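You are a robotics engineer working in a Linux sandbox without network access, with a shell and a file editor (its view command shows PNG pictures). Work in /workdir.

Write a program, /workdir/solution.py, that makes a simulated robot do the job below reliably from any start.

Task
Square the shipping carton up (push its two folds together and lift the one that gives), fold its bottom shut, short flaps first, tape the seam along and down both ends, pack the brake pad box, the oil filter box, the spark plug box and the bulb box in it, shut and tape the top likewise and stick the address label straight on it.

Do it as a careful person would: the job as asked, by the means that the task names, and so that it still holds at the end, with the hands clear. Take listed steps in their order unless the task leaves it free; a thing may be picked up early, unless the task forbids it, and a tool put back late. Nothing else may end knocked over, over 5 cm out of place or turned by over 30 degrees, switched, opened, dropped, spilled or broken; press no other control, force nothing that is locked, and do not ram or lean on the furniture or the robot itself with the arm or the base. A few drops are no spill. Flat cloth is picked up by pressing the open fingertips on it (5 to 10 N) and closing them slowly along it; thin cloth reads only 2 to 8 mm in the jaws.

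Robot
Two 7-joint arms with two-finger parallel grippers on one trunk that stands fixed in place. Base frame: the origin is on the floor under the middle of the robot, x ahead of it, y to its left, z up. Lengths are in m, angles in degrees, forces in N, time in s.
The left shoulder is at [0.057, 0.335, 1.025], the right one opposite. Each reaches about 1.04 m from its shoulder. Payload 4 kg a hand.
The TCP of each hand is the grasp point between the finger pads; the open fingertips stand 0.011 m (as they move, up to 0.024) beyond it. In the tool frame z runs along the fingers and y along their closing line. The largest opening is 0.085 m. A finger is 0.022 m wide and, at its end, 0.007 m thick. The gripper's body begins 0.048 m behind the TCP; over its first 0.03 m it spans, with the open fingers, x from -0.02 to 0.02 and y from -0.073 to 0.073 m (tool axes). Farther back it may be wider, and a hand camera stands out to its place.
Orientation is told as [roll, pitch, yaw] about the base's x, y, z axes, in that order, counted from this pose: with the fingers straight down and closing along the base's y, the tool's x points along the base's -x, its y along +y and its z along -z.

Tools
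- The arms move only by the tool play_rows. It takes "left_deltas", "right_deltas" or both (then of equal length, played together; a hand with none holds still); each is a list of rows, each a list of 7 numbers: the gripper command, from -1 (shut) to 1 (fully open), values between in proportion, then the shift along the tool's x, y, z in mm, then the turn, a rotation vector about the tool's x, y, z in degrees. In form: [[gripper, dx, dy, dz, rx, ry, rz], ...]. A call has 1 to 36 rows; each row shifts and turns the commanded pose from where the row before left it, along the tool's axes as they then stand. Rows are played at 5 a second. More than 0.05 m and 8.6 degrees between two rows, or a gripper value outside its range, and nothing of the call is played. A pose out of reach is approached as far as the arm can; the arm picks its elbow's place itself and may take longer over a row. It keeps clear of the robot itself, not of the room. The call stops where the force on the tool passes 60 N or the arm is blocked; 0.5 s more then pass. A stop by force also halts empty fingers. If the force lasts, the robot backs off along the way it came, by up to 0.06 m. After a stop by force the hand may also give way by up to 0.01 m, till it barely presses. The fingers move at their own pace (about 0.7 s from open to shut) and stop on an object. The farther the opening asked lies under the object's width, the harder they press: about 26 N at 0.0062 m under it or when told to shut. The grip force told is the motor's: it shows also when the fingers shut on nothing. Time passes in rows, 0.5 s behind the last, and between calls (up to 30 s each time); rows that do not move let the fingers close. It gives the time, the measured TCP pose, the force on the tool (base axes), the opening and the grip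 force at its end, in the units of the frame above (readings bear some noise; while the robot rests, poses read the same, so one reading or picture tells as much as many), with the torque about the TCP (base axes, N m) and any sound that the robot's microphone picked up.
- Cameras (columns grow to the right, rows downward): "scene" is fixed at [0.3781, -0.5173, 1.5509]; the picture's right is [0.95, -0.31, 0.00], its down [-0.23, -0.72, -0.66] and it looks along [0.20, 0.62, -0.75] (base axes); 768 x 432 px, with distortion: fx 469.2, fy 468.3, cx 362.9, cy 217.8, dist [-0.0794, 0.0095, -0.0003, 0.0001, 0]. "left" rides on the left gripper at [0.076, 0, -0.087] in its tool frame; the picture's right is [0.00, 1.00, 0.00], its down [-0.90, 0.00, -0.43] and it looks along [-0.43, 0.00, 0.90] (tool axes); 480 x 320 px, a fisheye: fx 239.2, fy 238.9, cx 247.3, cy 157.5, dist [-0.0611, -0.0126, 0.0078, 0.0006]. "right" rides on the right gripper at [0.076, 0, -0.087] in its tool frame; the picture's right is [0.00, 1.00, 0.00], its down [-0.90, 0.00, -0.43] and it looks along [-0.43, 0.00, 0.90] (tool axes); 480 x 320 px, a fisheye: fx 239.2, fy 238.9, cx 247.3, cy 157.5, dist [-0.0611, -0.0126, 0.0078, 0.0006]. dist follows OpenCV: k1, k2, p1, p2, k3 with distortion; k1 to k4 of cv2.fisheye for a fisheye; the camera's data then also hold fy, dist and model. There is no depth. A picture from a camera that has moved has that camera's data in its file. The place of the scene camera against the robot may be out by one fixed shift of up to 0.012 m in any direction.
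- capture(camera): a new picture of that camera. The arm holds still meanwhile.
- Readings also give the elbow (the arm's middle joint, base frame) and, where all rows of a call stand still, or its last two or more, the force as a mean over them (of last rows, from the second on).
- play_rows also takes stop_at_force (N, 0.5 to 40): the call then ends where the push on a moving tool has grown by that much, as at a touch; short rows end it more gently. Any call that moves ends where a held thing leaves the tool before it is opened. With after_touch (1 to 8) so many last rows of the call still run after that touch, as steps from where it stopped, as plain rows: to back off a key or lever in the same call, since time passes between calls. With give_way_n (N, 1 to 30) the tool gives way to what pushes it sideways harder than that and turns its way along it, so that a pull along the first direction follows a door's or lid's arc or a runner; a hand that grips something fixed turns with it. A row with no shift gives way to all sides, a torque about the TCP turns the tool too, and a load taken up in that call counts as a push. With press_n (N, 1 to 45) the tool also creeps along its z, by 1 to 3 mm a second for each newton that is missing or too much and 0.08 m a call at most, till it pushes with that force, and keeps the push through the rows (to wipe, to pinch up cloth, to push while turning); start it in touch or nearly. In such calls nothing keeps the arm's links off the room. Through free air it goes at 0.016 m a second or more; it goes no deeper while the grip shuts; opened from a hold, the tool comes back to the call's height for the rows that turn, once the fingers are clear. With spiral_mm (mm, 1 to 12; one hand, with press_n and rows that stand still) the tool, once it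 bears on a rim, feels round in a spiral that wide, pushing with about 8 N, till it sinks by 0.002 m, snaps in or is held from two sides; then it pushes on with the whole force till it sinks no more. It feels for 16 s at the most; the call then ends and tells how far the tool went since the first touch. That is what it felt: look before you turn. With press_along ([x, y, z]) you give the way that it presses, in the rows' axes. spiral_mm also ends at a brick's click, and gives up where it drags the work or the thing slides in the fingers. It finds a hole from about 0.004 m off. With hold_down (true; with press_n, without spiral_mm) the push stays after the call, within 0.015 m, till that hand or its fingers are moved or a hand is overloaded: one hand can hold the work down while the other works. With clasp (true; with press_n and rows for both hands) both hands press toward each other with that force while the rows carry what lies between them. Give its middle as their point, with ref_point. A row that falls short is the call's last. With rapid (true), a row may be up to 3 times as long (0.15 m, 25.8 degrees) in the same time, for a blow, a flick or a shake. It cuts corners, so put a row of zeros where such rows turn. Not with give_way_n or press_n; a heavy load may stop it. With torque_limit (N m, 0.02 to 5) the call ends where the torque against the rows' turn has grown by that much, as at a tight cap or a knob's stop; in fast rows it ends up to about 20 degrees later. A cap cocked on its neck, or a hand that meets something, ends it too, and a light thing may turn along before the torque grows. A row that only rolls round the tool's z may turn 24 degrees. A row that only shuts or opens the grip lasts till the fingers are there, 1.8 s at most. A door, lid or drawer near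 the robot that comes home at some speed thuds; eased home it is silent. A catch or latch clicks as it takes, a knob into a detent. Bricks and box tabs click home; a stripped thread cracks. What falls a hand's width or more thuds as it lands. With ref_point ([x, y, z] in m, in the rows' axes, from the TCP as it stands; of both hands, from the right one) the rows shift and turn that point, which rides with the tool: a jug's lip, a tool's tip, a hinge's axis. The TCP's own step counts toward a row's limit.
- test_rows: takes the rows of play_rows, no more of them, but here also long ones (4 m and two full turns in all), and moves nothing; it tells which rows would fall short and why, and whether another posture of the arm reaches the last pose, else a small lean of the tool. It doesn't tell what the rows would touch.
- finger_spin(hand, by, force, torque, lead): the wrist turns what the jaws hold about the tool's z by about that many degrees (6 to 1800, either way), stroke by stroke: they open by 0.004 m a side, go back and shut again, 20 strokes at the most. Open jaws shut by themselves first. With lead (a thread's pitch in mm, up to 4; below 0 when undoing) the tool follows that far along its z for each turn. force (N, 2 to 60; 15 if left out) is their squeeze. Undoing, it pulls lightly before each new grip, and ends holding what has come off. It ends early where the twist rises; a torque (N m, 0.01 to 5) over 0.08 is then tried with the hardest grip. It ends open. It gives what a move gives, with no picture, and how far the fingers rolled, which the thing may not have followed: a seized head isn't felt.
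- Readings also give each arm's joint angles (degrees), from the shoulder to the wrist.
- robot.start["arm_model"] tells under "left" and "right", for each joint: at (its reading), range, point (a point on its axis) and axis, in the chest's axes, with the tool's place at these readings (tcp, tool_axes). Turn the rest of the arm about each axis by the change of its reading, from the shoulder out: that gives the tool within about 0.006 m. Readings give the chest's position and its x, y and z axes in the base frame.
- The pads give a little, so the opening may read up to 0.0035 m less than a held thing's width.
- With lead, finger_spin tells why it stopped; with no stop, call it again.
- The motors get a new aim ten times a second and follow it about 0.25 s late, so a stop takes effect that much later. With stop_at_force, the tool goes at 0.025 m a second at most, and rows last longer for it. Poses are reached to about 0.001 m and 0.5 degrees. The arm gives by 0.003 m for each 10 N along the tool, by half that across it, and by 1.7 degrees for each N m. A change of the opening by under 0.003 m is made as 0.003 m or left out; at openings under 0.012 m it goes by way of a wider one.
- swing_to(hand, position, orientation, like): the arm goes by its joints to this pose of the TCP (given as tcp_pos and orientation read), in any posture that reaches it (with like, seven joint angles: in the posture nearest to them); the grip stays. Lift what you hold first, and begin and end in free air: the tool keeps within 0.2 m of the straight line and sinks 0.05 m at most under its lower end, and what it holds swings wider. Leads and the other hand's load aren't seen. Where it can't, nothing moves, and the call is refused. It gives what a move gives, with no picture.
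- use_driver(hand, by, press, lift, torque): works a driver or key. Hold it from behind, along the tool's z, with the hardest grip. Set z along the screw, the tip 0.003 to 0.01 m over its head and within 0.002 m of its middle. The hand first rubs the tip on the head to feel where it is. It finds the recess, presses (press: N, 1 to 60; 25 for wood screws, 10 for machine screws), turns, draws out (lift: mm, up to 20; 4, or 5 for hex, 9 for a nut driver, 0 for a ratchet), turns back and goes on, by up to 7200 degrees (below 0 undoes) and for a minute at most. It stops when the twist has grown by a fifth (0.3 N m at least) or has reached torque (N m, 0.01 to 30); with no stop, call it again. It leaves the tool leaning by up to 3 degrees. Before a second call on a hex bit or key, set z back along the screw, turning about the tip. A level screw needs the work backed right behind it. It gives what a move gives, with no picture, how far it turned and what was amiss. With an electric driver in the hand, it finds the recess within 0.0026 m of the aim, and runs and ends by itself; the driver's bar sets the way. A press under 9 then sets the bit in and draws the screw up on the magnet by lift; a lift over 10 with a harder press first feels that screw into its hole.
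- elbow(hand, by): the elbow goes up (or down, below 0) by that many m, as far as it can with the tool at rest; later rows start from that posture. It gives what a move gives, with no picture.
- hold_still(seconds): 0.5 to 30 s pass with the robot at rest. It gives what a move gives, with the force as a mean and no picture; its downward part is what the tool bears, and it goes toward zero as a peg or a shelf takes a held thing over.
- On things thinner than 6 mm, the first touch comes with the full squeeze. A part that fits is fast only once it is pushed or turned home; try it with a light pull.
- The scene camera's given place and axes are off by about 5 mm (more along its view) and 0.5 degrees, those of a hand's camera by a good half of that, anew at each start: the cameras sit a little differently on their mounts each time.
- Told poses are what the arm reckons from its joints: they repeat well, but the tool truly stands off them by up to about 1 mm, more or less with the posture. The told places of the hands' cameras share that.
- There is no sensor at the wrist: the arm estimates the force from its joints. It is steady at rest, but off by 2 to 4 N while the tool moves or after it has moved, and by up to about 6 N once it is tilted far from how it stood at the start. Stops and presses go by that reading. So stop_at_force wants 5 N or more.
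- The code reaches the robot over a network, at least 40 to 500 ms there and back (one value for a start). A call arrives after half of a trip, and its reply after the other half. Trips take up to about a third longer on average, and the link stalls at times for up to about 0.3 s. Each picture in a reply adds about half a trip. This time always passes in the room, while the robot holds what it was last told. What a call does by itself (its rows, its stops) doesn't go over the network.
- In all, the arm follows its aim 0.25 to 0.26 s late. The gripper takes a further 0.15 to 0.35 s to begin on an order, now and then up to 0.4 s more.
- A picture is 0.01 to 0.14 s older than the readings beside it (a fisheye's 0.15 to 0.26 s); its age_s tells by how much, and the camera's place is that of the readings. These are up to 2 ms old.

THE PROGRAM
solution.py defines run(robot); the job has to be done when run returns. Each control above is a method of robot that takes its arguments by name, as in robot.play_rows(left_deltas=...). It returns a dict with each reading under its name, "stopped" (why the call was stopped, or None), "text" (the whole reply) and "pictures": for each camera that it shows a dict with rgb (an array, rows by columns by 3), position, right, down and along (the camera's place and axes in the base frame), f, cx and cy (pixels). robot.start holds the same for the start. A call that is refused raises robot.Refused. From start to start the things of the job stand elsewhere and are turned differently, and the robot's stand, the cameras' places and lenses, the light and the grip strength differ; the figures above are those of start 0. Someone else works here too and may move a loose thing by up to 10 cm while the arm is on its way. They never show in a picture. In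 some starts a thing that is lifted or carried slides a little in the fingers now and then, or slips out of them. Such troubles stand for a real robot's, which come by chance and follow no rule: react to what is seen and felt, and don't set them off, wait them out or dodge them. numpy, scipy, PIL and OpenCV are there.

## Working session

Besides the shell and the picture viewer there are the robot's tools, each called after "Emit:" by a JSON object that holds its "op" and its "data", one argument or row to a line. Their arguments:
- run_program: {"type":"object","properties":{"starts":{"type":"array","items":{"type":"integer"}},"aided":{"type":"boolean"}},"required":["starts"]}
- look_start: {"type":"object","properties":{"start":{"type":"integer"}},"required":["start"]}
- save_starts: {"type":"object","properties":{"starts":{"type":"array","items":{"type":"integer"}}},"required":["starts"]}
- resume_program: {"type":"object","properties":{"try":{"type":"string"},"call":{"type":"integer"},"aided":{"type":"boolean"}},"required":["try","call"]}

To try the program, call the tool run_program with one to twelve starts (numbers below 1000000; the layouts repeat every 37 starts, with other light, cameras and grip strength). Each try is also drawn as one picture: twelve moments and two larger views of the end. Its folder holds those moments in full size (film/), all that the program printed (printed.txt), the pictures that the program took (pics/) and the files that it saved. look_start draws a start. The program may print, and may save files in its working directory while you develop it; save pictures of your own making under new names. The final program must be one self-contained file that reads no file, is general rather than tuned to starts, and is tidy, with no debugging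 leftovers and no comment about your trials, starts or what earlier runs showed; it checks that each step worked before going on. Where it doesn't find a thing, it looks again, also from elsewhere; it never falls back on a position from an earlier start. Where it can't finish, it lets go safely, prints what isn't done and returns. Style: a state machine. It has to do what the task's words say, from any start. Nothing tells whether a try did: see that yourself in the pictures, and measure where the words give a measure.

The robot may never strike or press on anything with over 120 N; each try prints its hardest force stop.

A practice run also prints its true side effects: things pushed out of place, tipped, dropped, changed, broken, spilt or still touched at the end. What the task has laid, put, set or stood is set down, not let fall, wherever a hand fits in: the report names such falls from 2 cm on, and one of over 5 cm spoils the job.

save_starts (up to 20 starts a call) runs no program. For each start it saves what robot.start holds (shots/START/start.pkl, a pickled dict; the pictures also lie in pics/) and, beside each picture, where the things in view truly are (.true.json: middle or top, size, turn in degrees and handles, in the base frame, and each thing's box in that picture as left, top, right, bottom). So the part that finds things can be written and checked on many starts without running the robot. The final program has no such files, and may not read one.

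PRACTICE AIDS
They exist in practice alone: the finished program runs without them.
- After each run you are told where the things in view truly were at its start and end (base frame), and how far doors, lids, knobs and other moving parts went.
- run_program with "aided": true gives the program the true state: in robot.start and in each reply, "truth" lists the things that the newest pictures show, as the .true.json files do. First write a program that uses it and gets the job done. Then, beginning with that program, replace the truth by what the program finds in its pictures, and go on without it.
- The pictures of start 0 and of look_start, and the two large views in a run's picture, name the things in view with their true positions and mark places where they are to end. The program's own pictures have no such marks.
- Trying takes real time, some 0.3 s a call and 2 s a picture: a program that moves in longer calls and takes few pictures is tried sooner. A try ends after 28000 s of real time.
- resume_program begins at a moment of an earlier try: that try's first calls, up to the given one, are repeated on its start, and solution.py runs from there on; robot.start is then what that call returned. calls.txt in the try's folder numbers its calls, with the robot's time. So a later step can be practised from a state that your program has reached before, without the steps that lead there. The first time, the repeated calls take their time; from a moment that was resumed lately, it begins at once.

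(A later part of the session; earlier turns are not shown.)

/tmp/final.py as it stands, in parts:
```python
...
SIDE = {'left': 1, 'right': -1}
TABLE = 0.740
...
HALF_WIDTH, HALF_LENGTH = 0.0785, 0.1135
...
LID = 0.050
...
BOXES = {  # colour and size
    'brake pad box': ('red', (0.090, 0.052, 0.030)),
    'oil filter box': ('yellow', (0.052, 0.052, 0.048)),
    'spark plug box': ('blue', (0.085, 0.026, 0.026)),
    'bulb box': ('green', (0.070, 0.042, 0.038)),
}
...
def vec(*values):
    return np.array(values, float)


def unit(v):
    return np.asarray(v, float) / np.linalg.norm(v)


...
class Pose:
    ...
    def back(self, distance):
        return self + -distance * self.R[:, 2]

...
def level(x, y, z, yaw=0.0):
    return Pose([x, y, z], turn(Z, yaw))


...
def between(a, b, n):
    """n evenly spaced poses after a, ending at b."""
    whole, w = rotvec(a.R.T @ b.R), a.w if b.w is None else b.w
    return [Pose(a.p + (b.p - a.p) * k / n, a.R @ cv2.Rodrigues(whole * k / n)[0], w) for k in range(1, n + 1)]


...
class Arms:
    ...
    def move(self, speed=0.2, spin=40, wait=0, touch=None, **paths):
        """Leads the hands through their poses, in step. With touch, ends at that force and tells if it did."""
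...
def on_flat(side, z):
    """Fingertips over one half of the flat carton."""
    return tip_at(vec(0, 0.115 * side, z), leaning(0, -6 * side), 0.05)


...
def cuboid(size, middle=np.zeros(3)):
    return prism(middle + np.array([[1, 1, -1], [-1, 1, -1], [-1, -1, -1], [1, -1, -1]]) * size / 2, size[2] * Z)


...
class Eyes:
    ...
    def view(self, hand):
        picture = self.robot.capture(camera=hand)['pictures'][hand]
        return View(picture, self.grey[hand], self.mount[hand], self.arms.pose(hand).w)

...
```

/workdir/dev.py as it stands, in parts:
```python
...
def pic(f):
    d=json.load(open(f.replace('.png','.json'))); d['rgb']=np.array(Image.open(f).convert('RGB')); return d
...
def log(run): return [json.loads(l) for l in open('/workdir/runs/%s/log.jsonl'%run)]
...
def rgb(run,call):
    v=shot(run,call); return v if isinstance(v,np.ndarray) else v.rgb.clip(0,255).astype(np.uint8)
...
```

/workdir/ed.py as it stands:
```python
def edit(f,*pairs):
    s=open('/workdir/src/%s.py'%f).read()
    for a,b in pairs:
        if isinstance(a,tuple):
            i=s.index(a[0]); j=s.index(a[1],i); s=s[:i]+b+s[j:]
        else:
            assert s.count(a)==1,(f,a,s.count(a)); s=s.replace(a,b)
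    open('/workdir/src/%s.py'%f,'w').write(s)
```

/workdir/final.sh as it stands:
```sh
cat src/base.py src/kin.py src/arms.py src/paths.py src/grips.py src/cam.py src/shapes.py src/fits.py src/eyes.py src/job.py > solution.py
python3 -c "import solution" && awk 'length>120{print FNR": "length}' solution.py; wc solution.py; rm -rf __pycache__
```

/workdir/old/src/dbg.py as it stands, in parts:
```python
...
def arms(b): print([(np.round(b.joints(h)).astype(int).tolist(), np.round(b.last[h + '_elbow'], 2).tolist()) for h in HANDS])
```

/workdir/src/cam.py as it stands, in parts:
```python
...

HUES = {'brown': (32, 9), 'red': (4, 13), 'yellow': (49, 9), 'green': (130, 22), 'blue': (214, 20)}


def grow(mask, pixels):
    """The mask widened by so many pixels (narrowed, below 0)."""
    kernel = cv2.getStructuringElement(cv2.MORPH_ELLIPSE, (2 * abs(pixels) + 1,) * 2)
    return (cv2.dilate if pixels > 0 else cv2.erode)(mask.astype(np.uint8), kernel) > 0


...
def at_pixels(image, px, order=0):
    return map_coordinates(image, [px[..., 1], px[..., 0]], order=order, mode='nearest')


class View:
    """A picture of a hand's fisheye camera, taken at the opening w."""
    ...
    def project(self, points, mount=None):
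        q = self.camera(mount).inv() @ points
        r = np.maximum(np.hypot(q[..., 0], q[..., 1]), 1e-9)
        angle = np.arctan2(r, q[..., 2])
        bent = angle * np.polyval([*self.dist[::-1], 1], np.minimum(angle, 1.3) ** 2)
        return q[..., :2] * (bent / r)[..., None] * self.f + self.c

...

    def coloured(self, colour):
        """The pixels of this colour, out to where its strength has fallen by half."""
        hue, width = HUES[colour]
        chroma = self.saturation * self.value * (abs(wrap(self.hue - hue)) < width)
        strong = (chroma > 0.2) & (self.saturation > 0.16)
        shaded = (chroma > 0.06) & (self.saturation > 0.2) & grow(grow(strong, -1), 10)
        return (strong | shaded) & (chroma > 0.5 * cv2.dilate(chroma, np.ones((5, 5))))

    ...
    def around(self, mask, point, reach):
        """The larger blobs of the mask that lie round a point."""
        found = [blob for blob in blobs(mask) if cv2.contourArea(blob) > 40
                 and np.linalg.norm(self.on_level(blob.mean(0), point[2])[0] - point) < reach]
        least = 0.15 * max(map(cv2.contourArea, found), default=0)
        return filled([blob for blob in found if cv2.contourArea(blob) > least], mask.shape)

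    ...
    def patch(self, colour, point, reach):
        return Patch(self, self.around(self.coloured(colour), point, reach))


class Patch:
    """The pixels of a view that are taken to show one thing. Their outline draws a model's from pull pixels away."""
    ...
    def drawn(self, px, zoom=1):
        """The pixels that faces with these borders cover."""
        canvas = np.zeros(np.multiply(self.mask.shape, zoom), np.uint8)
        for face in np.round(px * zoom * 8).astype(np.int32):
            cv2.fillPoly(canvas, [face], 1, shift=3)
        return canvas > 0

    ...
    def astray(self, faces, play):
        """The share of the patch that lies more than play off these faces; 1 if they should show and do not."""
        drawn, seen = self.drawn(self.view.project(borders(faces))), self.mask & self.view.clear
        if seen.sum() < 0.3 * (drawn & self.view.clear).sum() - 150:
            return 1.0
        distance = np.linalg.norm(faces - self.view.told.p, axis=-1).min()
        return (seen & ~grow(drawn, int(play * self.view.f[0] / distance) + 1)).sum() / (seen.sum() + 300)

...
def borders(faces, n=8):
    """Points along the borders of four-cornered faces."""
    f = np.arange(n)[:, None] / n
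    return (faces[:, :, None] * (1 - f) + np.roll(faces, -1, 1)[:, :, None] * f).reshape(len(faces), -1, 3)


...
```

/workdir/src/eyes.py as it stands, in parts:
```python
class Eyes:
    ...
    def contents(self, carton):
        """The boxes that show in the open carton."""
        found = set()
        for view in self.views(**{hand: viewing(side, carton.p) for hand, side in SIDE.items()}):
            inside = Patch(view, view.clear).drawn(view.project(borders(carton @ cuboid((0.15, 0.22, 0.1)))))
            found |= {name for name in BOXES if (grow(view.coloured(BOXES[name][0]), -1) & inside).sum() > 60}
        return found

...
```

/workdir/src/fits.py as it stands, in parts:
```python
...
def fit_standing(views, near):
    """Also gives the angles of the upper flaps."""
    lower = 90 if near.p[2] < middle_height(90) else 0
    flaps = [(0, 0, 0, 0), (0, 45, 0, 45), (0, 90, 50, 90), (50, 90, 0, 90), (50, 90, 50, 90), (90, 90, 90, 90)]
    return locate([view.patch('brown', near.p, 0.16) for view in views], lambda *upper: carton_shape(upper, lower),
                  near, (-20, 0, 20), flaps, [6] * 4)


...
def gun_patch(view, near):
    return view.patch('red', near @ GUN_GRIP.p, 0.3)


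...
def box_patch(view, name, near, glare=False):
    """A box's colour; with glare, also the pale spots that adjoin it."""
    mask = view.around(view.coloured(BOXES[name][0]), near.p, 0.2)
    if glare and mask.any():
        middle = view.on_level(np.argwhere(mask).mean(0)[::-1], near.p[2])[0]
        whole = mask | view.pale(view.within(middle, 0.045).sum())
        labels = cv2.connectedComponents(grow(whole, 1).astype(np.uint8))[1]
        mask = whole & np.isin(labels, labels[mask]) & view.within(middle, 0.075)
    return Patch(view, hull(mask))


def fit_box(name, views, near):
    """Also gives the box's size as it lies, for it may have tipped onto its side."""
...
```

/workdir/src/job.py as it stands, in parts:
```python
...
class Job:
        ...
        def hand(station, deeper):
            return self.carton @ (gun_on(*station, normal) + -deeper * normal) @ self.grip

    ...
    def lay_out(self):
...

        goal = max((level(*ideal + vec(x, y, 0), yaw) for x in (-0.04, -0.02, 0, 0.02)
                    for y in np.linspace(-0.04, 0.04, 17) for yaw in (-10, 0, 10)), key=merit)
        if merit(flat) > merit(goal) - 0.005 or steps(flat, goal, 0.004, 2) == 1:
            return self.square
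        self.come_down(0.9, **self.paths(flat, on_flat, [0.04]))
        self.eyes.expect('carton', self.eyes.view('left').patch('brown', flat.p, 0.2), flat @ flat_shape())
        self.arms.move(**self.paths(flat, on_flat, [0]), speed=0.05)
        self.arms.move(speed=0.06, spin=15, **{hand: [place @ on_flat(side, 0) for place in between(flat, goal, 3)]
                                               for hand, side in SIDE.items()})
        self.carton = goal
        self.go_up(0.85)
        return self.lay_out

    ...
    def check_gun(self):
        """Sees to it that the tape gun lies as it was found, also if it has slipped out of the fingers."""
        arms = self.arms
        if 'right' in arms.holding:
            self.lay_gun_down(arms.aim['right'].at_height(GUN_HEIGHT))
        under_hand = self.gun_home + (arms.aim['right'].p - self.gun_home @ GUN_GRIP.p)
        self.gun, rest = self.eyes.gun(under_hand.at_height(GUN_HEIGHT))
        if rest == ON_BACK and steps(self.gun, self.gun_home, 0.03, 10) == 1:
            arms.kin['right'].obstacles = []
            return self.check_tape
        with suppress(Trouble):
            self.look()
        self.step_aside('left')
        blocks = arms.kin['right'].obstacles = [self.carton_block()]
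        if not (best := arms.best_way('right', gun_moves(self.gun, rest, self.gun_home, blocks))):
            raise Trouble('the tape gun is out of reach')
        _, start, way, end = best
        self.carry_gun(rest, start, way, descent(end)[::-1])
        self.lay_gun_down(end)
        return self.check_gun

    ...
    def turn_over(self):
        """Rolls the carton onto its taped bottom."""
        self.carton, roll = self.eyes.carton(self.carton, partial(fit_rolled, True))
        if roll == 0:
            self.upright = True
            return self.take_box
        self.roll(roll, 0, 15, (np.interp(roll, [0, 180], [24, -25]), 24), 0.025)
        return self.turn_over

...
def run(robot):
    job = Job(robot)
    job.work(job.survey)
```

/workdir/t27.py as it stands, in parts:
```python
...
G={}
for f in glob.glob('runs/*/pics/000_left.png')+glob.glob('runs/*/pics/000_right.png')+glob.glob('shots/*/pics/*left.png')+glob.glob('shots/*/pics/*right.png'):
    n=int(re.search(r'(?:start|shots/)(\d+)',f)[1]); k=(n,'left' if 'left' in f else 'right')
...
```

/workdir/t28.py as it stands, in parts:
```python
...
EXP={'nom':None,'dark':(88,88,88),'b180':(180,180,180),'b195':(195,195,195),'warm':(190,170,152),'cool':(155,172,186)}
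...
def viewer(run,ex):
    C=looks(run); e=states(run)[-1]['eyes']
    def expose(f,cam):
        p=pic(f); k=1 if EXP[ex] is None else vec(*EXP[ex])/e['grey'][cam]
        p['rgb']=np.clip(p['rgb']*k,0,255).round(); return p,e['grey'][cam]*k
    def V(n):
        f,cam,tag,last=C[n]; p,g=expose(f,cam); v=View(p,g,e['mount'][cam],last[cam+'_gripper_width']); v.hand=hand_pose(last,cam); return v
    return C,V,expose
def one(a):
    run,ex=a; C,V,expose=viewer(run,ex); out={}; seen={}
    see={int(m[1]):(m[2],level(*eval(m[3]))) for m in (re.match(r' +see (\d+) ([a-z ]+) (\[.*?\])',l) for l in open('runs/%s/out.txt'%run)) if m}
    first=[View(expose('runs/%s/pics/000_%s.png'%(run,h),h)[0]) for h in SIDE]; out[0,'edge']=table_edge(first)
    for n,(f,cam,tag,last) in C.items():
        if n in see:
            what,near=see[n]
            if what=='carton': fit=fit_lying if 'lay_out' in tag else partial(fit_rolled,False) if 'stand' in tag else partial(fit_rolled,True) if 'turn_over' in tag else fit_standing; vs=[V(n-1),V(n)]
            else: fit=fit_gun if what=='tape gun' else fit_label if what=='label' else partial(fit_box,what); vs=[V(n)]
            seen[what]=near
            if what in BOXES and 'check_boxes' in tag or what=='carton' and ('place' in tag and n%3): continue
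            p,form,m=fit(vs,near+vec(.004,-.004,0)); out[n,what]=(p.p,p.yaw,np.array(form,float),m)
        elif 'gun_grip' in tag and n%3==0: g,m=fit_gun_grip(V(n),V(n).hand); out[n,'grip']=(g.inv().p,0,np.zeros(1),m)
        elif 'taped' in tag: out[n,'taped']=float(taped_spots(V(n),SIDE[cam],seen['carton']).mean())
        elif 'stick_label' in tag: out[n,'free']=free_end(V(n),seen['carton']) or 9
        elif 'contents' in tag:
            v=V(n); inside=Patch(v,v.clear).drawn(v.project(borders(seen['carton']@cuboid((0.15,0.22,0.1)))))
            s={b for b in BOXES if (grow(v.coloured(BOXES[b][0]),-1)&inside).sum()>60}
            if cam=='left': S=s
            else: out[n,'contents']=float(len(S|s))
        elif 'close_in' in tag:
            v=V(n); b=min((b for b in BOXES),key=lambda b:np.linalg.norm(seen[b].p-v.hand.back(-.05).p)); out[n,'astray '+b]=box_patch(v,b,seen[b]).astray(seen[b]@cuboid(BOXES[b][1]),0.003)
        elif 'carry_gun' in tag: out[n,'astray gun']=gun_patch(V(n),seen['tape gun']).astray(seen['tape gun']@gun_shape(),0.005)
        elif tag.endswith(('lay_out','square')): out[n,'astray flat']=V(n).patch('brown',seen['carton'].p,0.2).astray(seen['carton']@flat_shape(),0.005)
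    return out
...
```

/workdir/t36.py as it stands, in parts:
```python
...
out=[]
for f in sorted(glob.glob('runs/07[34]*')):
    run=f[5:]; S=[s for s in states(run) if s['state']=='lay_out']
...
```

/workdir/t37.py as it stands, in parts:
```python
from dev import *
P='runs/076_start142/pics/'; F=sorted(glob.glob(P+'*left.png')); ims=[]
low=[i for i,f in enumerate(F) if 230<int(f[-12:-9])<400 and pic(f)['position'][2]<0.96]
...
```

View /workdir/v/a.png

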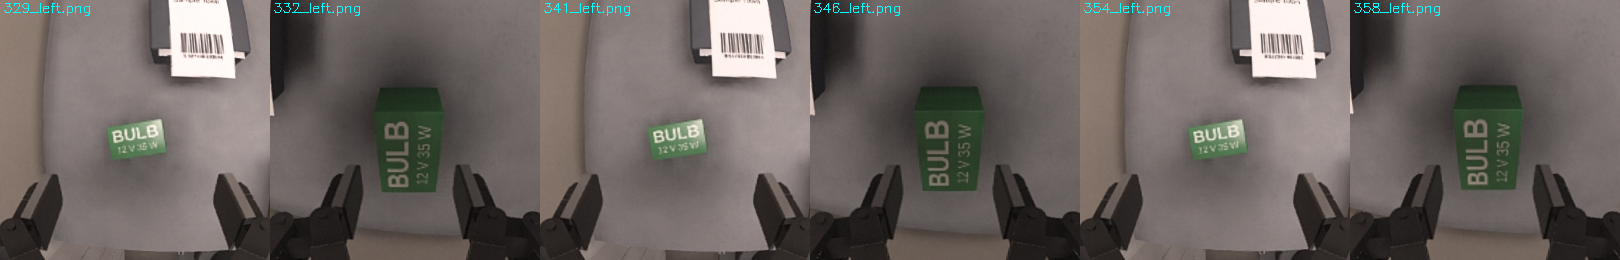

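```bash
cd /workdir && python3 - <<'E'
from ed import *
edit('cam',('''    def coloured(self, colour):
        """The pixels of this colour, out to where its strength has fallen by half."""
''','''    def coloured(self, colour, vivid=False):
        """The pixels of this colour, out to where its strength has fallen by half. A vivid one shows in deep shade."""
'''),("""        strong = (chroma > 0.2) & (self.saturation > 0.16)
""","""        strong = (chroma > 0.2) & (self.saturation > 0.16) | vivid & (chroma > 0.1) & (self.saturation > 0.38)
"""))
edit('fits',("view.around(view.coloured(BOXES[name][0]), near.p, 0.2)","view.around(view.coloured(BOXES[name][0], vivid=True), near.p, 0.2)"))
edit('eyes',("""            found |= {name for name in BOXES if (grow(view.coloured(BOXES[name][0]), -1) & inside).sum() > 60}
""","""            found |= {name for name, (colour, _) in BOXES.items()
                      if (grow(view.coloured(colour), -1) & inside).sum() > 60}
"""))
edit('job',("""        self.arms.move(speed=0.06, spin=15, **{hand: [place @ on_flat(side, 0) for place in between(flat, goal, 3)]
""","""        slide = between(flat, goal + 0.005 * unit(goal.p - flat.p), 3)  # the arms give by that much before it moves
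        self.arms.move(speed=0.06, spin=15, **{hand: [place @ on_flat(side, 0) for place in slide]
"""))
E
cat > t38.py <<'E'
from t28 import *
def job(run):
    see={int(m[1]):(m[2],level(*eval(m[3])),float(m[4])) for m in (re.match(r' +see (\d+) ([a-z ]+) (\[.*?\]).* ([\d.]+) \| true',l) for l in open('runs/%s/out.txt'%run)) if m}
    old={int(l.split()[1]):float(l.split()[2]) for l in open('runs/%s/out.txt'%run) if l.startswith('   astray')}
    C,V,_=viewer(run,'nom'); seen={}; out=[]; ch=[]
    def note(k,v,m):
        m=grow(m,-2)
        if m.sum()>30: ch.append((k,np.percentile((v.saturation*v.value)[m],75),np.median(v.saturation[m])))
    for n,(f,cam,tag,last) in C.items():
        if n in see:
            what,p,m=see[n]; seen[what]=p
            if what in BOXES and 'take_box' in tag and n%2:
                q,_,m2=fit_box(what,[V(n)],p)
                if np.linalg.norm(q.p-p.p)>.0012 or m2<m-.07: out.append('%s %d %s %.1fmm %.2f/%.2f'%(run[9:],n,what[:4],1000*np.linalg.norm(q.p-p.p),m2,m))
        elif 'close_in' in tag:
            v=V(n); b=min(BOXES,key=lambda b:np.linalg.norm(seen[b].p-v.hand.back(-.05).p)); l,w,h=BOXES[b][1]; size=(l,w,h) if abs(seen[b].p[2]-TABLE-h/2)<1e-4 else (l,h,w)
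            P=box_patch(v,b,seen[b]); a=P.astray(seen[b]@cuboid(size),0.003); note('close '+b,v,P.mask)
            if abs(a-old[n])>.008: out.append('%s %d astray %s %.3f/%.3f'%(run[9:],n,b[:4],a,old[n]))
        elif 'contents' in tag and cam=='left':
            v=V(n); inside=Patch(v,v.clear).drawn(v.project(borders(seen['carton']@cuboid((0.15,0.22,0.1)))))
            for b in BOXES: note('inside '+b,v,v.coloured(BOXES[b][0])&inside)
        elif 'carry_gun' in tag: v=V(n); note('gun',v,gun_patch(v,seen['tape gun']).mask)
        elif tag.endswith(('lay_out','square')): v=V(n); note('flat',v,v.patch('brown',seen['carton'].p,0.2).mask)
    return out,ch
with Pool(2) as P: R=P.map(job,[f[5:] for f in sorted(glob.glob('runs/07[34]*'))],1)
print(*[x for o,_ in R for x in o],sep='\n'); ch=[x for _,c in R for x in c]
for k in sorted({c[0] for c in ch}): A=np.array([c[1:] for c in ch if c[0]==k]); print(k,'chroma',np.percentile(A[:,0],[0,50]).round(2),'sat',np.percentile(A[:,1],[0,50]).round(2))
P='runs/076_start142/pics/'; g=View(pic(P+'000_left.png')).grey
for n in (332,346,358): v=View(pic(P+'%d_left.png'%n),g); print(v.coloured('green').sum(),v.coloured('green',True).sum(),np.median(v.saturation[v.coloured('green',True)]))
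E
time OMP_NUM_THREADS=1 python3 t38.py
```

```text
120 227 bulb 2.0mm 0.87/0.95
close brake pad box chroma [0.58 0.66] sat [0.5  0.59]
close bulb box chroma [0.19 0.22] sat [0.26 0.36]
close oil filter box chroma [0.64 0.74] sat [0.65 0.66]
close spark plug box chroma [0.36 0.46] sat [0.31 0.5 ]
flat chroma [0.43 0.49] sat [0.38 0.39]
gun chroma [0.69 0.84] sat [0.57 0.6 ]
inside brake pad box chroma [0.57 0.67] sat [0.36 0.39]
inside bulb box chroma [0.33 0.37] sat [0.31 0.33]
inside oil filter box chroma [0.78 0.92] sat [0.49 0.53]
inside spark plug box chroma [0.4  0.46] sat [0.29 0.31]
744 2910 0.37046108
701 2841 0.37179255
1387 2428 0.3673771
real	0m29.956s
user	0m54.933s
sys	0m0.914s
```

```bash
cd /workdir && python3 - <<'E'
from ed import *
edit('cam',('''    def coloured(self, colour, vivid=False):
        """The pixels of this colour, out to where its strength has fallen by half. A vivid one shows in deep shade."""
''','''    def coloured(self, colour):
        """The pixels of this colour, out to where its strength has fallen by half."""
'''),("""        strong = (chroma > 0.2) & (self.saturation > 0.16) | vivid & (chroma > 0.1) & (self.saturation > 0.38)
""","""        strong = (chroma > least) & (self.saturation > 0.16)
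"""),("hue, width = HUES[colour]","hue, width, least = COLOURS[colour]"),
("""HUES = {'brown': (32, 9), 'red': (4, 13), 'yellow': (49, 9), 'green': (130, 22), 'blue': (214, 20)}
""","""COLOURS = {  # hue, how far it may be off, and least strength
    'brown': (32, 9, 0.2), 'red': (4, 13, 0.2), 'yellow': (49, 9, 0.2),
    'green': (130, 22, 0.12), 'blue': (214, 20, 0.2),
}
"""))
edit('fits',(", vivid=True",""))
edit('eyes',("""            found |= {name for name, (colour, _) in BOXES.items()
                      if (grow(view.coloured(colour), -1) & inside).sum() > 60}
""","""            found |= {name for name in BOXES if (grow(view.coloured(BOXES[name][0]), -1) & inside).sum() > 60}
"""))
E
sed -i "s/print(v.coloured('green').sum(),.*/print(v.coloured('green').sum())/; /^for k in sorted/d" t38.py; OMP_NUM_THREADS=1 python3 t38.py; cat > t39.py <<'E'
# margins of every accepted look in the logged runs
from t28 import *
M={}
for f in sorted(glob.glob('runs/07[34]*')):
    run=f[5:]; T={d['n']:re.sub(r':\d+','',d['tag'])[11:] for d in log(run)}; C,V,_=viewer(run,'nom')
    for l in open(f+'/out.txt'):
        if m:=re.match(r' +see (\d+) ([a-z ]+) (\[.*?\]).* ([\d.]+) \| true',l):
            M.setdefault(T[int(m[1])].split('/')[0]+' '+m[2],[]).append(float(m[4]))
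            n=int(m[1])
            if m[2]=='carton' and 'check_tape' in T[n]:
                c=level(*eval(m[3]))
                for k in [k for k in C if k>n][:2]:
                    if 'taped' in C[k][2]:
                        v=V(k); side=SIDE[C[k][1]]; line=[(0,side*y,LID) for y in np.arange(.005,.1,.015)]+[(0,side*HALF_LENGTH,LID-z) for z in (.012,.03,.047)]
                        r=np.log(cv2.blur(v.rgb[...,0]/v.rgb[...,2],(5,5))); a=at_pixels(r,v.project(c@(vec(*line)[:,None]+np.outer([-.012,.012,-.05,.05],X)))); M.setdefault('taped',[]).append((a[:,:2].max(1)-a[:,2:].max(1)).min())
        if m:=re.match(r' +grip .*droop \S+ ([\d.]+)',l): M.setdefault('grip',[]).append(float(m[1]))
for k,v in sorted(M.items()):
    if 'label' not in k and min(v)<.8: print(k,len(v),np.sort(v)[:4].round(2),np.median(v).round(2))
E
python3 t39.py; OMP_NUM_THREADS=1 timeout 400 python3 t28.py all 074_start113 074_start120 | cut -c1-200
```

```text
107 289 bulb 2.0mm 0.95/0.88
120 199 bulb 2.0mm 0.95/0.86
5254
5261
5328
check_boxes bulb box 24 [0.77 0.77 0.81 0.84] 0.92
check_gun tape gun 122 [0.37 0.44 0.6  0.61] 0.9
fold carton 94 [0.72 0.73 0.74 0.75] 0.9
grip 477 [0.68 0.72 0.72 0.73] 0.9
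stand carton 48 [0.69 0.7  0.71 0.71] 0.8
take_box bulb box 93 [0.63 0.64 0.68 0.7 ] 0.92
take_gun carton 96 [0.77 0.78 0.81 0.82] 0.88
taped 94 [-0.    0.36  0.37  0.37] 0.41
turn_over carton 46 [0.73 0.74 0.75 0.76] 0.83
074_start113 nom 67 
074_start113 dark 67 
074_start113 b180 67 
074_start113 b195 67 164 carton 0mm 0° f0.00 m0.43/0.83
074_start113 warm 67 164 carton 0mm 0° f0.00 m0.57/0.83
074_start113 cool 67 
074_start120 nom 65 
074_start120 dark 65 
074_start120 b180 65 90 carton 0mm 0° f55.95 m0.77/0.78
074_start120 b195 65 
074_start120 warm 65 
074_start120 cool 65 90 carton 0mm 0° f56.14 m0.76/0.78
```

```bash
cd /workdir && cat > t40.py <<'E'
from t28 import *
run='074_start120'; l=[l for l in open('runs/%s/out.txt'%run) if l.startswith('   see 90 ')][0]; near=level(*eval(re.search(r'\[.*?\]',l)[0])); print(l[:170])
for ex in EXP:
    C,V,_=viewer(run,ex); r=fit_standing([V(89),V(90)],near+vec(.004,-.004,0)); print(ex,r[1].round(),round(r[2],2))
E
python3 t40.py; sh final.sh; cp -r src old/src_077
```

```text
   see 90 carton [0.6029, -0.0868, 0.8643, 46.2427] [49.98 89.97 52.2  90.  ] 0.82 | true [0.6025, -0.0865, 0.864] 46.1 Kbf=50.3 fbf=49.7 ftf=0.7 lbf=87 lw=90 rbf=86.9

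nom [34. 90. 52. 90.] 0.78
dark [34. 90. 52. 90.] 0.76
b180 [90. 90. 90. 90.] 0.77
b195 [34. 90. 52. 90.] 0.77
warm [34. 90. 52. 90.] 0.76
cool [90. 90. 89. 90.] 0.76
 1755 10584 85357 solution.py
```

Emit:
{"op": "run_program", "data": {
  "starts": [144,140,142],
  "aided": false
}}

```text
start 144: the program ran to its end; ended at 884 s after 429 calls; force stops 0; side effects: none; picture: runs/078_start144/film.png
truly, at the start (base frame, m): shipping carton middle [0.587, 0.098, 0.742], turned -102.0 degrees; brake pad box middle [0.514, 0.267, 0.755], turned 1.0 degrees; shipping carton inside top [0.546, 0.106, 0.818], turned -102.0 degrees; oil filter box middle [0.499, 0.373, 0.764], turned -76.0 degrees; spark plug box middle [0.627, 0.279, 0.753], turned 176.0 degrees; bulb box middle [0.604, 0.383, 0.759], turned -113.0 degrees; address label middle [0.76, 0.315, 0.815], turned -72.0 degrees; shipping carton back bottom flap middle [0.472, -0.032, 0.751], turned to 0.0 degrees (shut 90.0, open 0.0); shipping carton right bottom flap middle [0.469, -0.067, 0.744], turned to -0.0 degrees (shut 90.0, open 0.0); shipping carton back wall middle [0.557, -0.049, 0.751], turned to 178.0 degrees (shut 90.0, open 0.0); shipping carton right wall middle [0.55, -0.084, 0.744], turned to 2.0 degrees (shut 90.0, open 0.0); shipping carton front bottom flap middle [0.502, 0.115, 0.742], turned to 0.0 degrees (shut 90.0, open 0.0); shipping carton left bottom flap middle [0.513, 0.149, 0.748], turned to 0.0 degrees (shut 90.0, open 0.0); label feeder middle [0.763, 0.316, 0.777], turned -72.0 degrees; shipping carton back top flap middle [0.641, -0.066, 0.751], turned to 0.0 degrees (shut 90.0, open 0.0); shipping carton left wall middle [0.594, 0.132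, 0.748], turned to 2.0 degrees (shut 90.0, open 0.0)
truly, at the end (base frame, m): shipping carton middle [0.622, -0.002, 0.79], turned -90.0 degrees; address label middle [0.586, -0.007, 0.84], turned 180.0 degrees; shipping carton front top flap middle [0.584, -0.002, 0.838], turned to 90.3 degrees (shut 90.0, open 0.0); shipping carton back top flap middle [0.507, -0.002, 0.838], turned to 90.2 degrees (shut 90.0, open 0.0); shipping carton right top flap middle [0.545, -0.076, 0.834], turned to 90.0 degrees (shut 90.0, open 0.0); shipping carton left top flap middle [0.546, 0.072, 0.834], turned to 90.0 degrees (shut 90.0, open 0.0); shipping carton back wall middle [0.469, -0.002, 0.79], turned to 90.1 degrees (shut 90.0, open 0.0); shipping carton right wall middle [0.545, -0.114, 0.79], turned to 89.9 degrees (shut 90.0, open 0.0); shipping carton left wall middle [0.546, 0.11, 0.79], turned to 89.9 degrees (shut 90.0, open 0.0); red tape gun middle [0.712, -0.307, 0.769], turned 2.0 degrees; label feeder middle [0.749, 0.313, 0.777], turned -72.0 degrees; green work shorts middle [0.951, -0.066, 0.77], its own corners (two of the hem, then the upper outer ends) [[0.902, -0.057, 0.741], [0.906, -0.168, 0.741], [1.024, -0.189, 0.744], [1.048, -0.048, 0.743]], the middle of its top edge [0.974, -0.146, 0.741], 19% lying open
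truly, parts that move: shipping carton back bottom flap turns from 90 (shut) to 0 (open) degrees: 0 at the start, 0 to 90.3 on the way, 90 at the end; shipping carton right bottom flap turns from 90 (shut) to 0 (open) degrees: -0 at the start, -0 to 94.5 on the way, 89.7 at the end; shipping carton back wall turns from 90 (shut) to 0 (open) degrees: 178 at the start, 47.2 to 178 on the way, 90.1 at the end; shipping carton right wall turns from 90 (shut) to 0 (open) degrees: 2 at the start, 2 to 132.8 on the way, 89.9 at the end; shipping carton front bottom flap turns from 90 (shut) to 0 (open) degrees: 0 at the start, 0 to 90.3 on the way, 90 at the end; shipping carton left bottom flap turns from 90 (shut) to 0 (open) degrees: 0 at the start, 0 to 104.9 on the way, 89.7 at the end; shipping carton back top flap turns from 90 (shut) to 0 (open) degrees: 0 at the start, -1.4 to 90.3 on the way, 90.2 at the end; shipping carton left wall turns from 90 (shut) to 0 (open) degrees: 2 at the start, 2 to 132.8 on the way, 89.9 at the end

start 140: the program ran to its end; ended at 1037 s after 435 calls; force stops 0; side effects: none; picture: runs/078_start140/film.png
truly, at the start (base frame, m): brake pad box middle [0.482, 0.182, 0.755], turned 145.0 degrees; shipping carton inside top [0.572, 0.01, 0.818], turned -90.0 degrees; oil filter box middle [0.51, 0.315, 0.764], turned -113.0 degrees; spark plug box middle [0.594, 0.219, 0.753], turned -141.0 degrees; bulb box middle [0.601, 0.337, 0.759], turned -75.0 degrees; address label middle [0.771, 0.219, 0.815], turned -115.0 degrees; shipping carton front bottom flap middle [0.528, 0.01, 0.742], turned to 0.0 degrees (shut 90.0, open 0.0); shipping carton back bottom flap middle [0.528, -0.14, 0.751],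 turned to 0.0 degrees (shut 90.0, open 0.0); shipping carton left bottom flap middle [0.532, 0.045, 0.748], turned to 0.0 degrees (shut 90.0, open 0.0); shipping carton right bottom flap middle [0.532, -0.175, 0.744], turned to -0.0 degrees (shut 90.0, open 0.0); shipping carton back wall middle [0.614, -0.14, 0.751], turned to 178.0 degrees (shut 90.0, open 0.0); shipping carton left wall middle [0.615, 0.045, 0.748], turned to 2.0 degrees (shut 90.0, open 0.0); shipping carton right wall middle [0.614, -0.175, 0.744], turned to 2.0 degrees (shut 90.0, open 0.0); label feeder middle [0.774, 0.217, 0.777], turned -115.0 degrees
truly, at the end (base frame, m): shipping carton middle [0.619, -0.079, 0.79], turned -91.0 degrees; address label middle [0.582, -0.081, 0.84], turned 179.0 degrees; shipping carton front top flap middle [0.58, -0.078, 0.838], turned to 90.3 degrees (shut 90.0, open 0.0); shipping carton back top flap middle [0.503, -0.078, 0.838], turned to 90.2 degrees (shut 90.0, open 0.0); shipping carton right top flap middle [0.541, -0.152, 0.834], turned to 90.0 degrees (shut 90.0, open 0.0); shipping carton left top flap middle [0.543, -0.005, 0.834], turned to 90.0 degrees (shut 90.0, open 0.0); shipping carton back wall middle [0.465, -0.078, 0.79], turned to 90.4 degrees (shut 90.0, open 0.0); shipping carton right wall middle [0.54, -0.19, 0.79], turned to 89.6 degrees (shut 90.0, open 0.0); shipping carton left wall middle [0.543, 0.034, 0.79], turned to 89.6 degrees (shut 90.0, open 0.0); red tape gun middle [0.637, -0.367, 0.769], turned 27.0 degrees; label feeder middle [0.761, 0.222, 0.777], turned -116.0 degrees
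truly, parts that move: shipping carton front bottom flap turns from 90 (shut) to 0 (open) degrees: 0 at the start, 0 to 90.3 on the way, 90 at the end; shipping carton back bottom flap turns from 90 (shut) to 0 (open) degrees: 0 at the start, 0 to 90.3 on the way, 90 at the end; shipping carton left bottom flap turns from 90 (shut) to 0 (open) degrees: 0 at the start, 0 to 104.6 on the way, 89.7 at the end; shipping carton right bottom flap turns from 90 (shut) to 0 (open) degrees: -0 at the start, -0 to 94.8 on the way, 89.7 at the end; shipping carton back wall turns from 90 (shut) to 0 (open) degrees: 178 at the start, 46.7 to 178 on the way, 90.4 at the end; shipping carton left wall turns from 90 (shut) to 0 (open) degrees: 2 at the start, 2 to 133.3 on the way, 89.6 at the end; shipping carton right wall turns from 90 (shut) to 0 (open) degrees: 2 at the start, 2 to 133.3 on the way, 89.6 at the end; shipping carton right top flap turns from 90 (shut) to 0 (open) degrees: -0 at the start, -0 to 92.6 on the way, 90 at the end
take_box: the brake pad box slipped out of the fingers

start 142: the program ran to its end; ended at 903 s after 416 calls; force stops 0; side effects: none; picture: runs/078_start142/film.png
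truly, at the start (base frame, m): brake pad box middle [0.482, 0.241, 0.755], turned -22.0 degrees; shipping carton inside top [0.572, 0.01, 0.818], turned -90.0 degrees; oil filter box middle [0.52, 0.335, 0.764], turned -102.0 degrees; spark plug box middle [0.591, 0.231, 0.753], turned -73.0 degrees; bulb box middle [0.61, 0.335, 0.759], turned -81.0 degrees; address label middle [0.762, 0.255, 0.815], turned -90.0 degrees; shipping carton back bottom flap middle [0.528, -0.14, 0.751], turned to 0.0 degrees (shut 90.0, open 0.0); shipping carton right bottom flap middle [0.532, -0.175, 0.744], turned to -0.0 degrees (shut 90.0, open 0.0); shipping carton front bottom flap middle [0.528, 0.01, 0.742], turned to 0.0 degrees (shut 90.0, open 0.0); shipping carton back wall middle [0.614, -0.14, 0.751], turned to 178.0 degrees (shut 90.0, open 0.0); shipping carton right wall middle [0.614, -0.175, 0.744], turned to 2.0 degrees (shut 90.0, open 0.0); shipping carton left bottom flap middle [0.532, 0.045, 0.748], turned to 0.0 degrees (shut 90.0, open 0.0); shipping carton left wall middle [0.615, 0.045, 0.748], turned to 2.0 degrees (shut 90.0, open 0.0); shipping carton back top flap middle [0.701, -0.14, 0.751], turned to 0.0 degrees (shut 90.0, open 0.0); shipping carton right top flap middle [0.697, -0.175, 0.744], turned to -0.0 degrees (shut 90.0, open 0.0); shipping carton front top flap middle [0.701, 0.01, 0.742], turned to 0.0 degrees (shut 90.0, open 0.0)
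truly, at the end (base frame, m): shipping carton middle [0.62, -0.073, 0.79], turned -90.0 degrees; address label middle [0.583, -0.077, 0.84], turned 179.0 degrees; shipping carton front top flap middle [0.582, -0.073, 0.838], turned to 90.3 degrees (shut 90.0, open 0.0); shipping carton back top flap middle [0.505, -0.072, 0.838], turned to 90.2 degrees (shut 90.0, open 0.0); shipping carton right top flap middle [0.543, -0.146, 0.834], turned to 90.0 degrees (shut 90.0, open 0.0); shipping carton left top flap middle [0.544, 0.001, 0.834], turned to 90.0 degrees (shut 90.0, open 0.0); shipping carton back wall middle [0.467, -0.072, 0.79], turned to 90.0 degrees (shut 90.0, open 0.0); shipping carton right wall middle [0.543, -0.184, 0.79], turned to 90.0 degrees (shut 90.0, open 0.0); red tape gun middle [0.644, -0.394, 0.769], turned 0.0 degrees; label feeder middle [0.751, 0.255, 0.777], turned -90.0 degrees; green work shorts middle [0.951, -0.116, 0.77], its own corners (two of the hem, then the upper outer ends) [[0.902, -0.107, 0.741], [0.906, -0.218, 0.741], [1.024, -0.239, 0.744], [1.048, -0.098, 0.743]], the middle of its top edge [0.974, -0.196, 0.741], 19% lying open
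truly, parts that move: shipping carton back bottom flap turns from 90 (shut) to 0 (open) degrees: 0 at the start, 0 to 90.3 on the way, 90 at the end; shipping carton right bottom flap turns from 90 (shut) to 0 (open) degrees: -0 at the start, -0 to 95.2 on the way, 89.7 at the end; shipping carton front bottom flap turns from 90 (shut) to 0 (open) degrees: 0 at the start, 0 to 90.3 on the way, 90 at the end; shipping carton back wall turns from 90 (shut) to 0 (open) degrees: 178 at the start, 47.1 to 178 on the way, 90 at the end; shipping carton right wall turns from 90 (shut) to 0 (open) degrees: 2 at the start, 2 to 132.9 on the way, 90 at the end; shipping carton left bottom flap turns from 90 (shut) to 0 (open) degrees: 0 at the start, 0 to 105.4 on the way, 89.7 at the end; shipping carton left wall turns from 90 (shut) to 0 (open) degrees: 2 at the start, 2 to 132.9 on the way, 90 at the end; shipping carton back top flap turns from 90 (shut) to 0 (open) degrees: 0 at the start, -1 to 90.3 on the way, 90.2 at the end
```

Emit:
{"op": "run_program", "data": {
  "starts": [149,150,151,152,153,154,155,156,157,158,159,160],
  "aided": false
}}

```text
start 149: the program ran to its end; ended at 833 s after 403 calls; force stops 0; side effects: none; picture: runs/079_start149/film.png
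truly, at the start (base frame, m): shipping carton middle [0.572, 0.008, 0.742], turned -89.0 degrees; brake pad box middle [0.501, 0.22, 0.755], turned -23.0 degrees; shipping carton inside top [0.53, 0.007, 0.818], turned -89.0 degrees; oil filter box middle [0.523, 0.359, 0.764], turned -110.0 degrees; spark plug box middle [0.612, 0.189, 0.753], turned -41.0 degrees; bulb box middle [0.606, 0.295, 0.759], turned -95.0 degrees; address label middle [0.743, 0.248, 0.815], turned -84.0 degrees; shipping carton front bottom flap middle [0.486, 0.006, 0.742], turned to 0.0 degrees (shut 90.0, open 0.0); shipping carton left bottom flap middle [0.489, 0.041, 0.748], turned to 0.0 degrees (shut 90.0, open 0.0); shipping carton back bottom flap middle [0.49, -0.144, 0.751], turned to 0.0 degrees (shut 90.0, open 0.0); shipping carton right bottom flap middle [0.494, -0.179, 0.744], turned to -0.0 degrees (shut 90.0, open 0.0); label feeder middle [0.746, 0.248, 0.777], turned -84.0 degrees; shipping carton left wall middle [0.571, 0.043, 0.748], turned to 2.0 degrees (shut 90.0, open 0.0); shipping carton back wall middle [0.576, -0.141, 0.751], turned to 178.0 degrees (shut 90.0, open 0.0); shipping carton right wall middle [0.577, -0.177, 0.744], turned to 2.0 degrees (shut 90.0, open 0.0); shipping carton left top flap middle [0.654, 0.045, 0.748], turned to 0.0 degrees (shut 90.0, open 0.0)
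truly, at the end (base frame, m): shipping carton middle [0.621, -0.115, 0.79], turned -90.0 degrees; address label middle [0.584, -0.118, 0.84], turned 180.0 degrees; shipping carton front top flap middle [0.582, -0.115, 0.838], turned to 90.3 degrees (shut 90.0, open 0.0); shipping carton back top flap middle [0.505, -0.114, 0.838], turned to 90.2 degrees (shut 90.0, open 0.0); shipping carton right top flap middle [0.543, -0.188, 0.834], turned to 90.0 degrees (shut 90.0, open 0.0); shipping carton left top flap middle [0.544, -0.041, 0.834], turned to 90.0 degrees (shut 90.0, open 0.0); shipping carton back wall middle [0.467, -0.114, 0.79], turned to 90.0 degrees (shut 90.0, open 0.0); shipping carton right wall middle [0.543, -0.226, 0.79], turned to 90.0 degrees (shut 90.0, open 0.0); shipping carton left wall middle [0.544, -0.003, 0.79], turned to 90.0 degrees (shut 90.0, open 0.0); red tape gun middle [0.712, -0.439, 0.769], turned -17.0 degrees; green work shorts middle [0.951, -0.115, 0.77], its own corners (two of the hem, then the upper outer ends) [[0.902, -0.106, 0.741], [0.906, -0.218, 0.741], [1.024, -0.239, 0.744], [1.048, -0.098, 0.743]], the middle of its top edge [0.974, -0.196, 0.741], 19% lying open; label feeder middle [0.731, 0.247, 0.777], turned -84.0 degrees
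truly, parts that move: shipping carton front bottom flap turns from 90 (shut) to 0 (open) degrees: 0 at the start, 0 to 90.3 on the way, 90 at the end; shipping carton left bottom flap turns from 90 (shut) to 0 (open) degrees: 0 at the start, 0 to 104.4 on the way, 89.7 at the end; shipping carton back bottom flap turns from 90 (shut) to 0 (open) degrees: 0 at the start, 0 to 90.3 on the way, 90 at the end; shipping carton right bottom flap turns from 90 (shut) to 0 (open) degrees: -0 at the start, -0 to 95.8 on the way, 89.7 at the end; shipping carton left wall turns from 90 (shut) to 0 (open) degrees: 2 at the start, 2 to 132.9 on the way, 90 at the end; shipping carton back wall turns from 90 (shut) to 0 (open) degrees: 178 at the start, 47.1 to 178 on the way, 90 at the end; shipping carton right wall turns from 90 (shut) to 0 (open) degrees: 2 at the start, 2 to 132.9 on the way, 90 at the end; shipping carton left top flap turns from 90 (shut) to 0 (open) degrees: 0 at the start, 0 to 109.7 on the way, 90 at the end

start 150: the program ran to its end; ended at 891 s after 422 calls; force stops 0; side effects: none; picture: runs/079_start150/film.png
truly, at the start (base frame, m): brake pad box middle [0.496, 0.225, 0.755], turned -107.0 degrees; shipping carton inside top [0.566, 0.011, 0.818], turned -91.0 degrees; oil filter box middle [0.508, 0.333, 0.764], turned -103.0 degrees; spark plug box middle [0.605, 0.235, 0.753], turned -106.0 degrees; bulb box middle [0.597, 0.342, 0.759], turned -81.0 degrees; address label middle [0.758, 0.217, 0.815], turned -120.0 degrees; shipping carton back bottom flap middle [0.519, -0.138, 0.751], turned to 0.0 degrees (shut 90.0, open 0.0); shipping carton front bottom flap middle [0.522, 0.012, 0.742], turned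 to 0.0 degrees (shut 90.0, open 0.0); shipping carton right bottom flap middle [0.522, -0.173, 0.744], turned to -0.0 degrees (shut 90.0, open 0.0); shipping carton left bottom flap middle [0.526, 0.047, 0.748], turned to 0.0 degrees (shut 90.0, open 0.0); shipping carton back wall middle [0.605, -0.14, 0.751], turned to 178.0 degrees (shut 90.0, open 0.0); shipping carton right wall middle [0.605, -0.175, 0.744], turned to 2.0 degrees (shut 90.0, open 0.0); shipping carton left wall middle [0.609, 0.045, 0.748], turned to 2.0 degrees (shut 90.0, open 0.0); shipping carton back top flap middle [0.692, -0.141, 0.751], turned to 0.0 degrees (shut 90.0, open 0.0); shipping carton right top flap middle [0.687, -0.176, 0.744], turned to -0.0 degrees (shut 90.0, open 0.0); shipping carton front top flap middle [0.694, 0.009, 0.742], turned to 0.0 degrees (shut 90.0, open 0.0)
truly, at the end (base frame, m): shipping carton middle [0.618, -0.104, 0.79], turned -90.0 degrees; address label middle [0.582, -0.104, 0.84], turned -180.0 degrees; shipping carton front top flap middle [0.58, -0.104, 0.838], turned to 90.3 degrees (shut 90.0, open 0.0); shipping carton back top flap middle [0.502, -0.104, 0.838], turned to 90.2 degrees (shut 90.0, open 0.0); shipping carton left top flap middle [0.542, -0.03, 0.834], turned to 90.0 degrees (shut 90.0, open 0.0); shipping carton right top flap middle [0.54, -0.178, 0.834], turned to 90.0 degrees (shut 90.0, open 0.0); shipping carton back wall middle [0.464, -0.104, 0.79], turned to 90.3 degrees (shut 90.0, open 0.0); shipping carton left wall middle [0.542, 0.008, 0.79], turned to 89.7 degrees (shut 90.0, open 0.0); shipping carton right wall middle [0.54, -0.216, 0.79], turned to 89.7 degrees (shut 90.0, open 0.0); red tape gun middle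 [0.63, -0.419, 0.769], turned 25.0 degrees; label feeder middle [0.747, 0.221, 0.777], turned -120.0 degrees; green work shorts middle [0.951, -0.116, 0.77], its own corners (two of the hem, then the upper outer ends) [[0.902, -0.107, 0.741], [0.906, -0.218, 0.741], [1.024, -0.239, 0.744], [1.048, -0.098, 0.743]], the middle of its top edge [0.974, -0.196, 0.741], 19% lying open
truly, parts that move: shipping carton back bottom flap turns from 90 (shut) to 0 (open) degrees: 0 at the start, 0 to 90.3 on the way, 90 at the end; shipping carton front bottom flap turns from 90 (shut) to 0 (open) degrees: 0 at the start, 0 to 90.3 on the way, 90 at the end; shipping carton right bottom flap turns from 90 (shut) to 0 (open) degrees: -0 at the start, -0 to 95.6 on the way, 89.7 at the end; shipping carton left bottom flap turns from 90 (shut) to 0 (open) degrees: 0 at the start, 0 to 104.4 on the way, 89.7 at the end; shipping carton back wall turns from 90 (shut) to 0 (open) degrees: 178 at the start, 46.9 to 178 on the way, 90.3 at the end; shipping carton right wall turns from 90 (shut) to 0 (open) degrees: 2 at the start, 2 to 133.1 on the way, 89.7 at the end; shipping carton left wall turns from 90 (shut) to 0 (open) degrees: 2 at the start, 2 to 133.1 on the way, 89.7 at the end; shipping carton back top flap turns from 90 (shut) to 0 (open) degrees: 0 at the start, -1.3 to 90.3 on the way, 90.2 at the end

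start 151: the program ran to its end; ended at 837 s after 413 calls; force stops 0; side effects: none; picture: runs/079_start151/film.png
truly, at the start (base frame, m): brake pad box middle [0.515, 0.213, 0.755], turned 115.0 degrees; shipping carton inside top [0.57, 0.016, 0.818], turned -89.0 degrees; oil filter box middle [0.515, 0.36, 0.764], turned -137.0 degrees; spark plug box middle [0.626, 0.199, 0.753], turned 84.0 degrees; bulb box middle [0.602, 0.309, 0.759], turned -85.0 degrees; address label middle [0.764, 0.286, 0.815], turned -90.0 degrees; shipping carton back bottom flap middle [0.529, -0.134, 0.751], turned to 0.0 degrees (shut 90.0, open 0.0); shipping carton right bottom flap middle [0.534, -0.17, 0.744], turned to -0.0 degrees (shut 90.0, open 0.0); shipping carton front bottom flap middle [0.526, 0.015, 0.742], turned to 0.0 degrees (shut 90.0, open 0.0); shipping carton left bottom flap middle [0.529, 0.051, 0.748], turned to 0.0 degrees (shut 90.0, open 0.0); shipping carton back wall middle [0.616, -0.133, 0.751], turned to 178.0 degrees (shut 90.0, open 0.0); shipping carton right wall middle [0.616, -0.168, 0.744], turned to 2.0 degrees (shut 90.0, open 0.0); shipping carton left wall middle [0.612, 0.052, 0.748], turned to 2.0 degrees (shut 90.0, open 0.0); shipping carton back top flap middle [0.702, -0.131, 0.751], turned to 0.0 degrees (shut 90.0, open 0.0); shipping carton right top flap middle [0.699, -0.166, 0.744], turned to -0.0 degrees (shut 90.0, open 0.0); label feeder middle [0.767, 0.286, 0.777], turned -90.0 degrees
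truly, at the end (base frame, m): shipping carton middle [0.623, -0.093, 0.79], turned -90.0 degrees; address label middle [0.588, -0.098, 0.84], turned 180.0 degrees; shipping carton front top flap middle [0.585, -0.093, 0.838], turned to 90.3 degrees (shut 90.0, open 0.0); shipping carton back top flap middle [0.507, -0.092, 0.838], turned to 90.2 degrees (shut 90.0, open 0.0); shipping carton right top flap middle [0.546, -0.166, 0.834], turned to 90.0 degrees (shut 90.0, open 0.0); shipping carton left top flap middle [0.546, -0.019, 0.834], turned to 90.0 degrees (shut 90.0, open 0.0); shipping carton back wall middle [0.469, -0.092, 0.79], turned to 90.0 degrees (shut 90.0, open 0.0); shipping carton right wall middle [0.545, -0.204, 0.79], turned to 90.0 degrees (shut 90.0, open 0.0); shipping carton left wall middle [0.547, 0.019, 0.79], turned to 90.0 degrees (shut 90.0, open 0.0); red tape gun middle [0.66, -0.404, 0.769], turned -22.0 degrees; green work shorts middle [0.951, -0.116, 0.77], its own corners (two of the hem, then the upper outer ends) [[0.902, -0.107, 0.741], [0.906, -0.218, 0.741], [1.024, -0.239, 0.744], [1.048, -0.098, 0.743]], the middle of its top edge [0.974, -0.196, 0.741], 19% lying open
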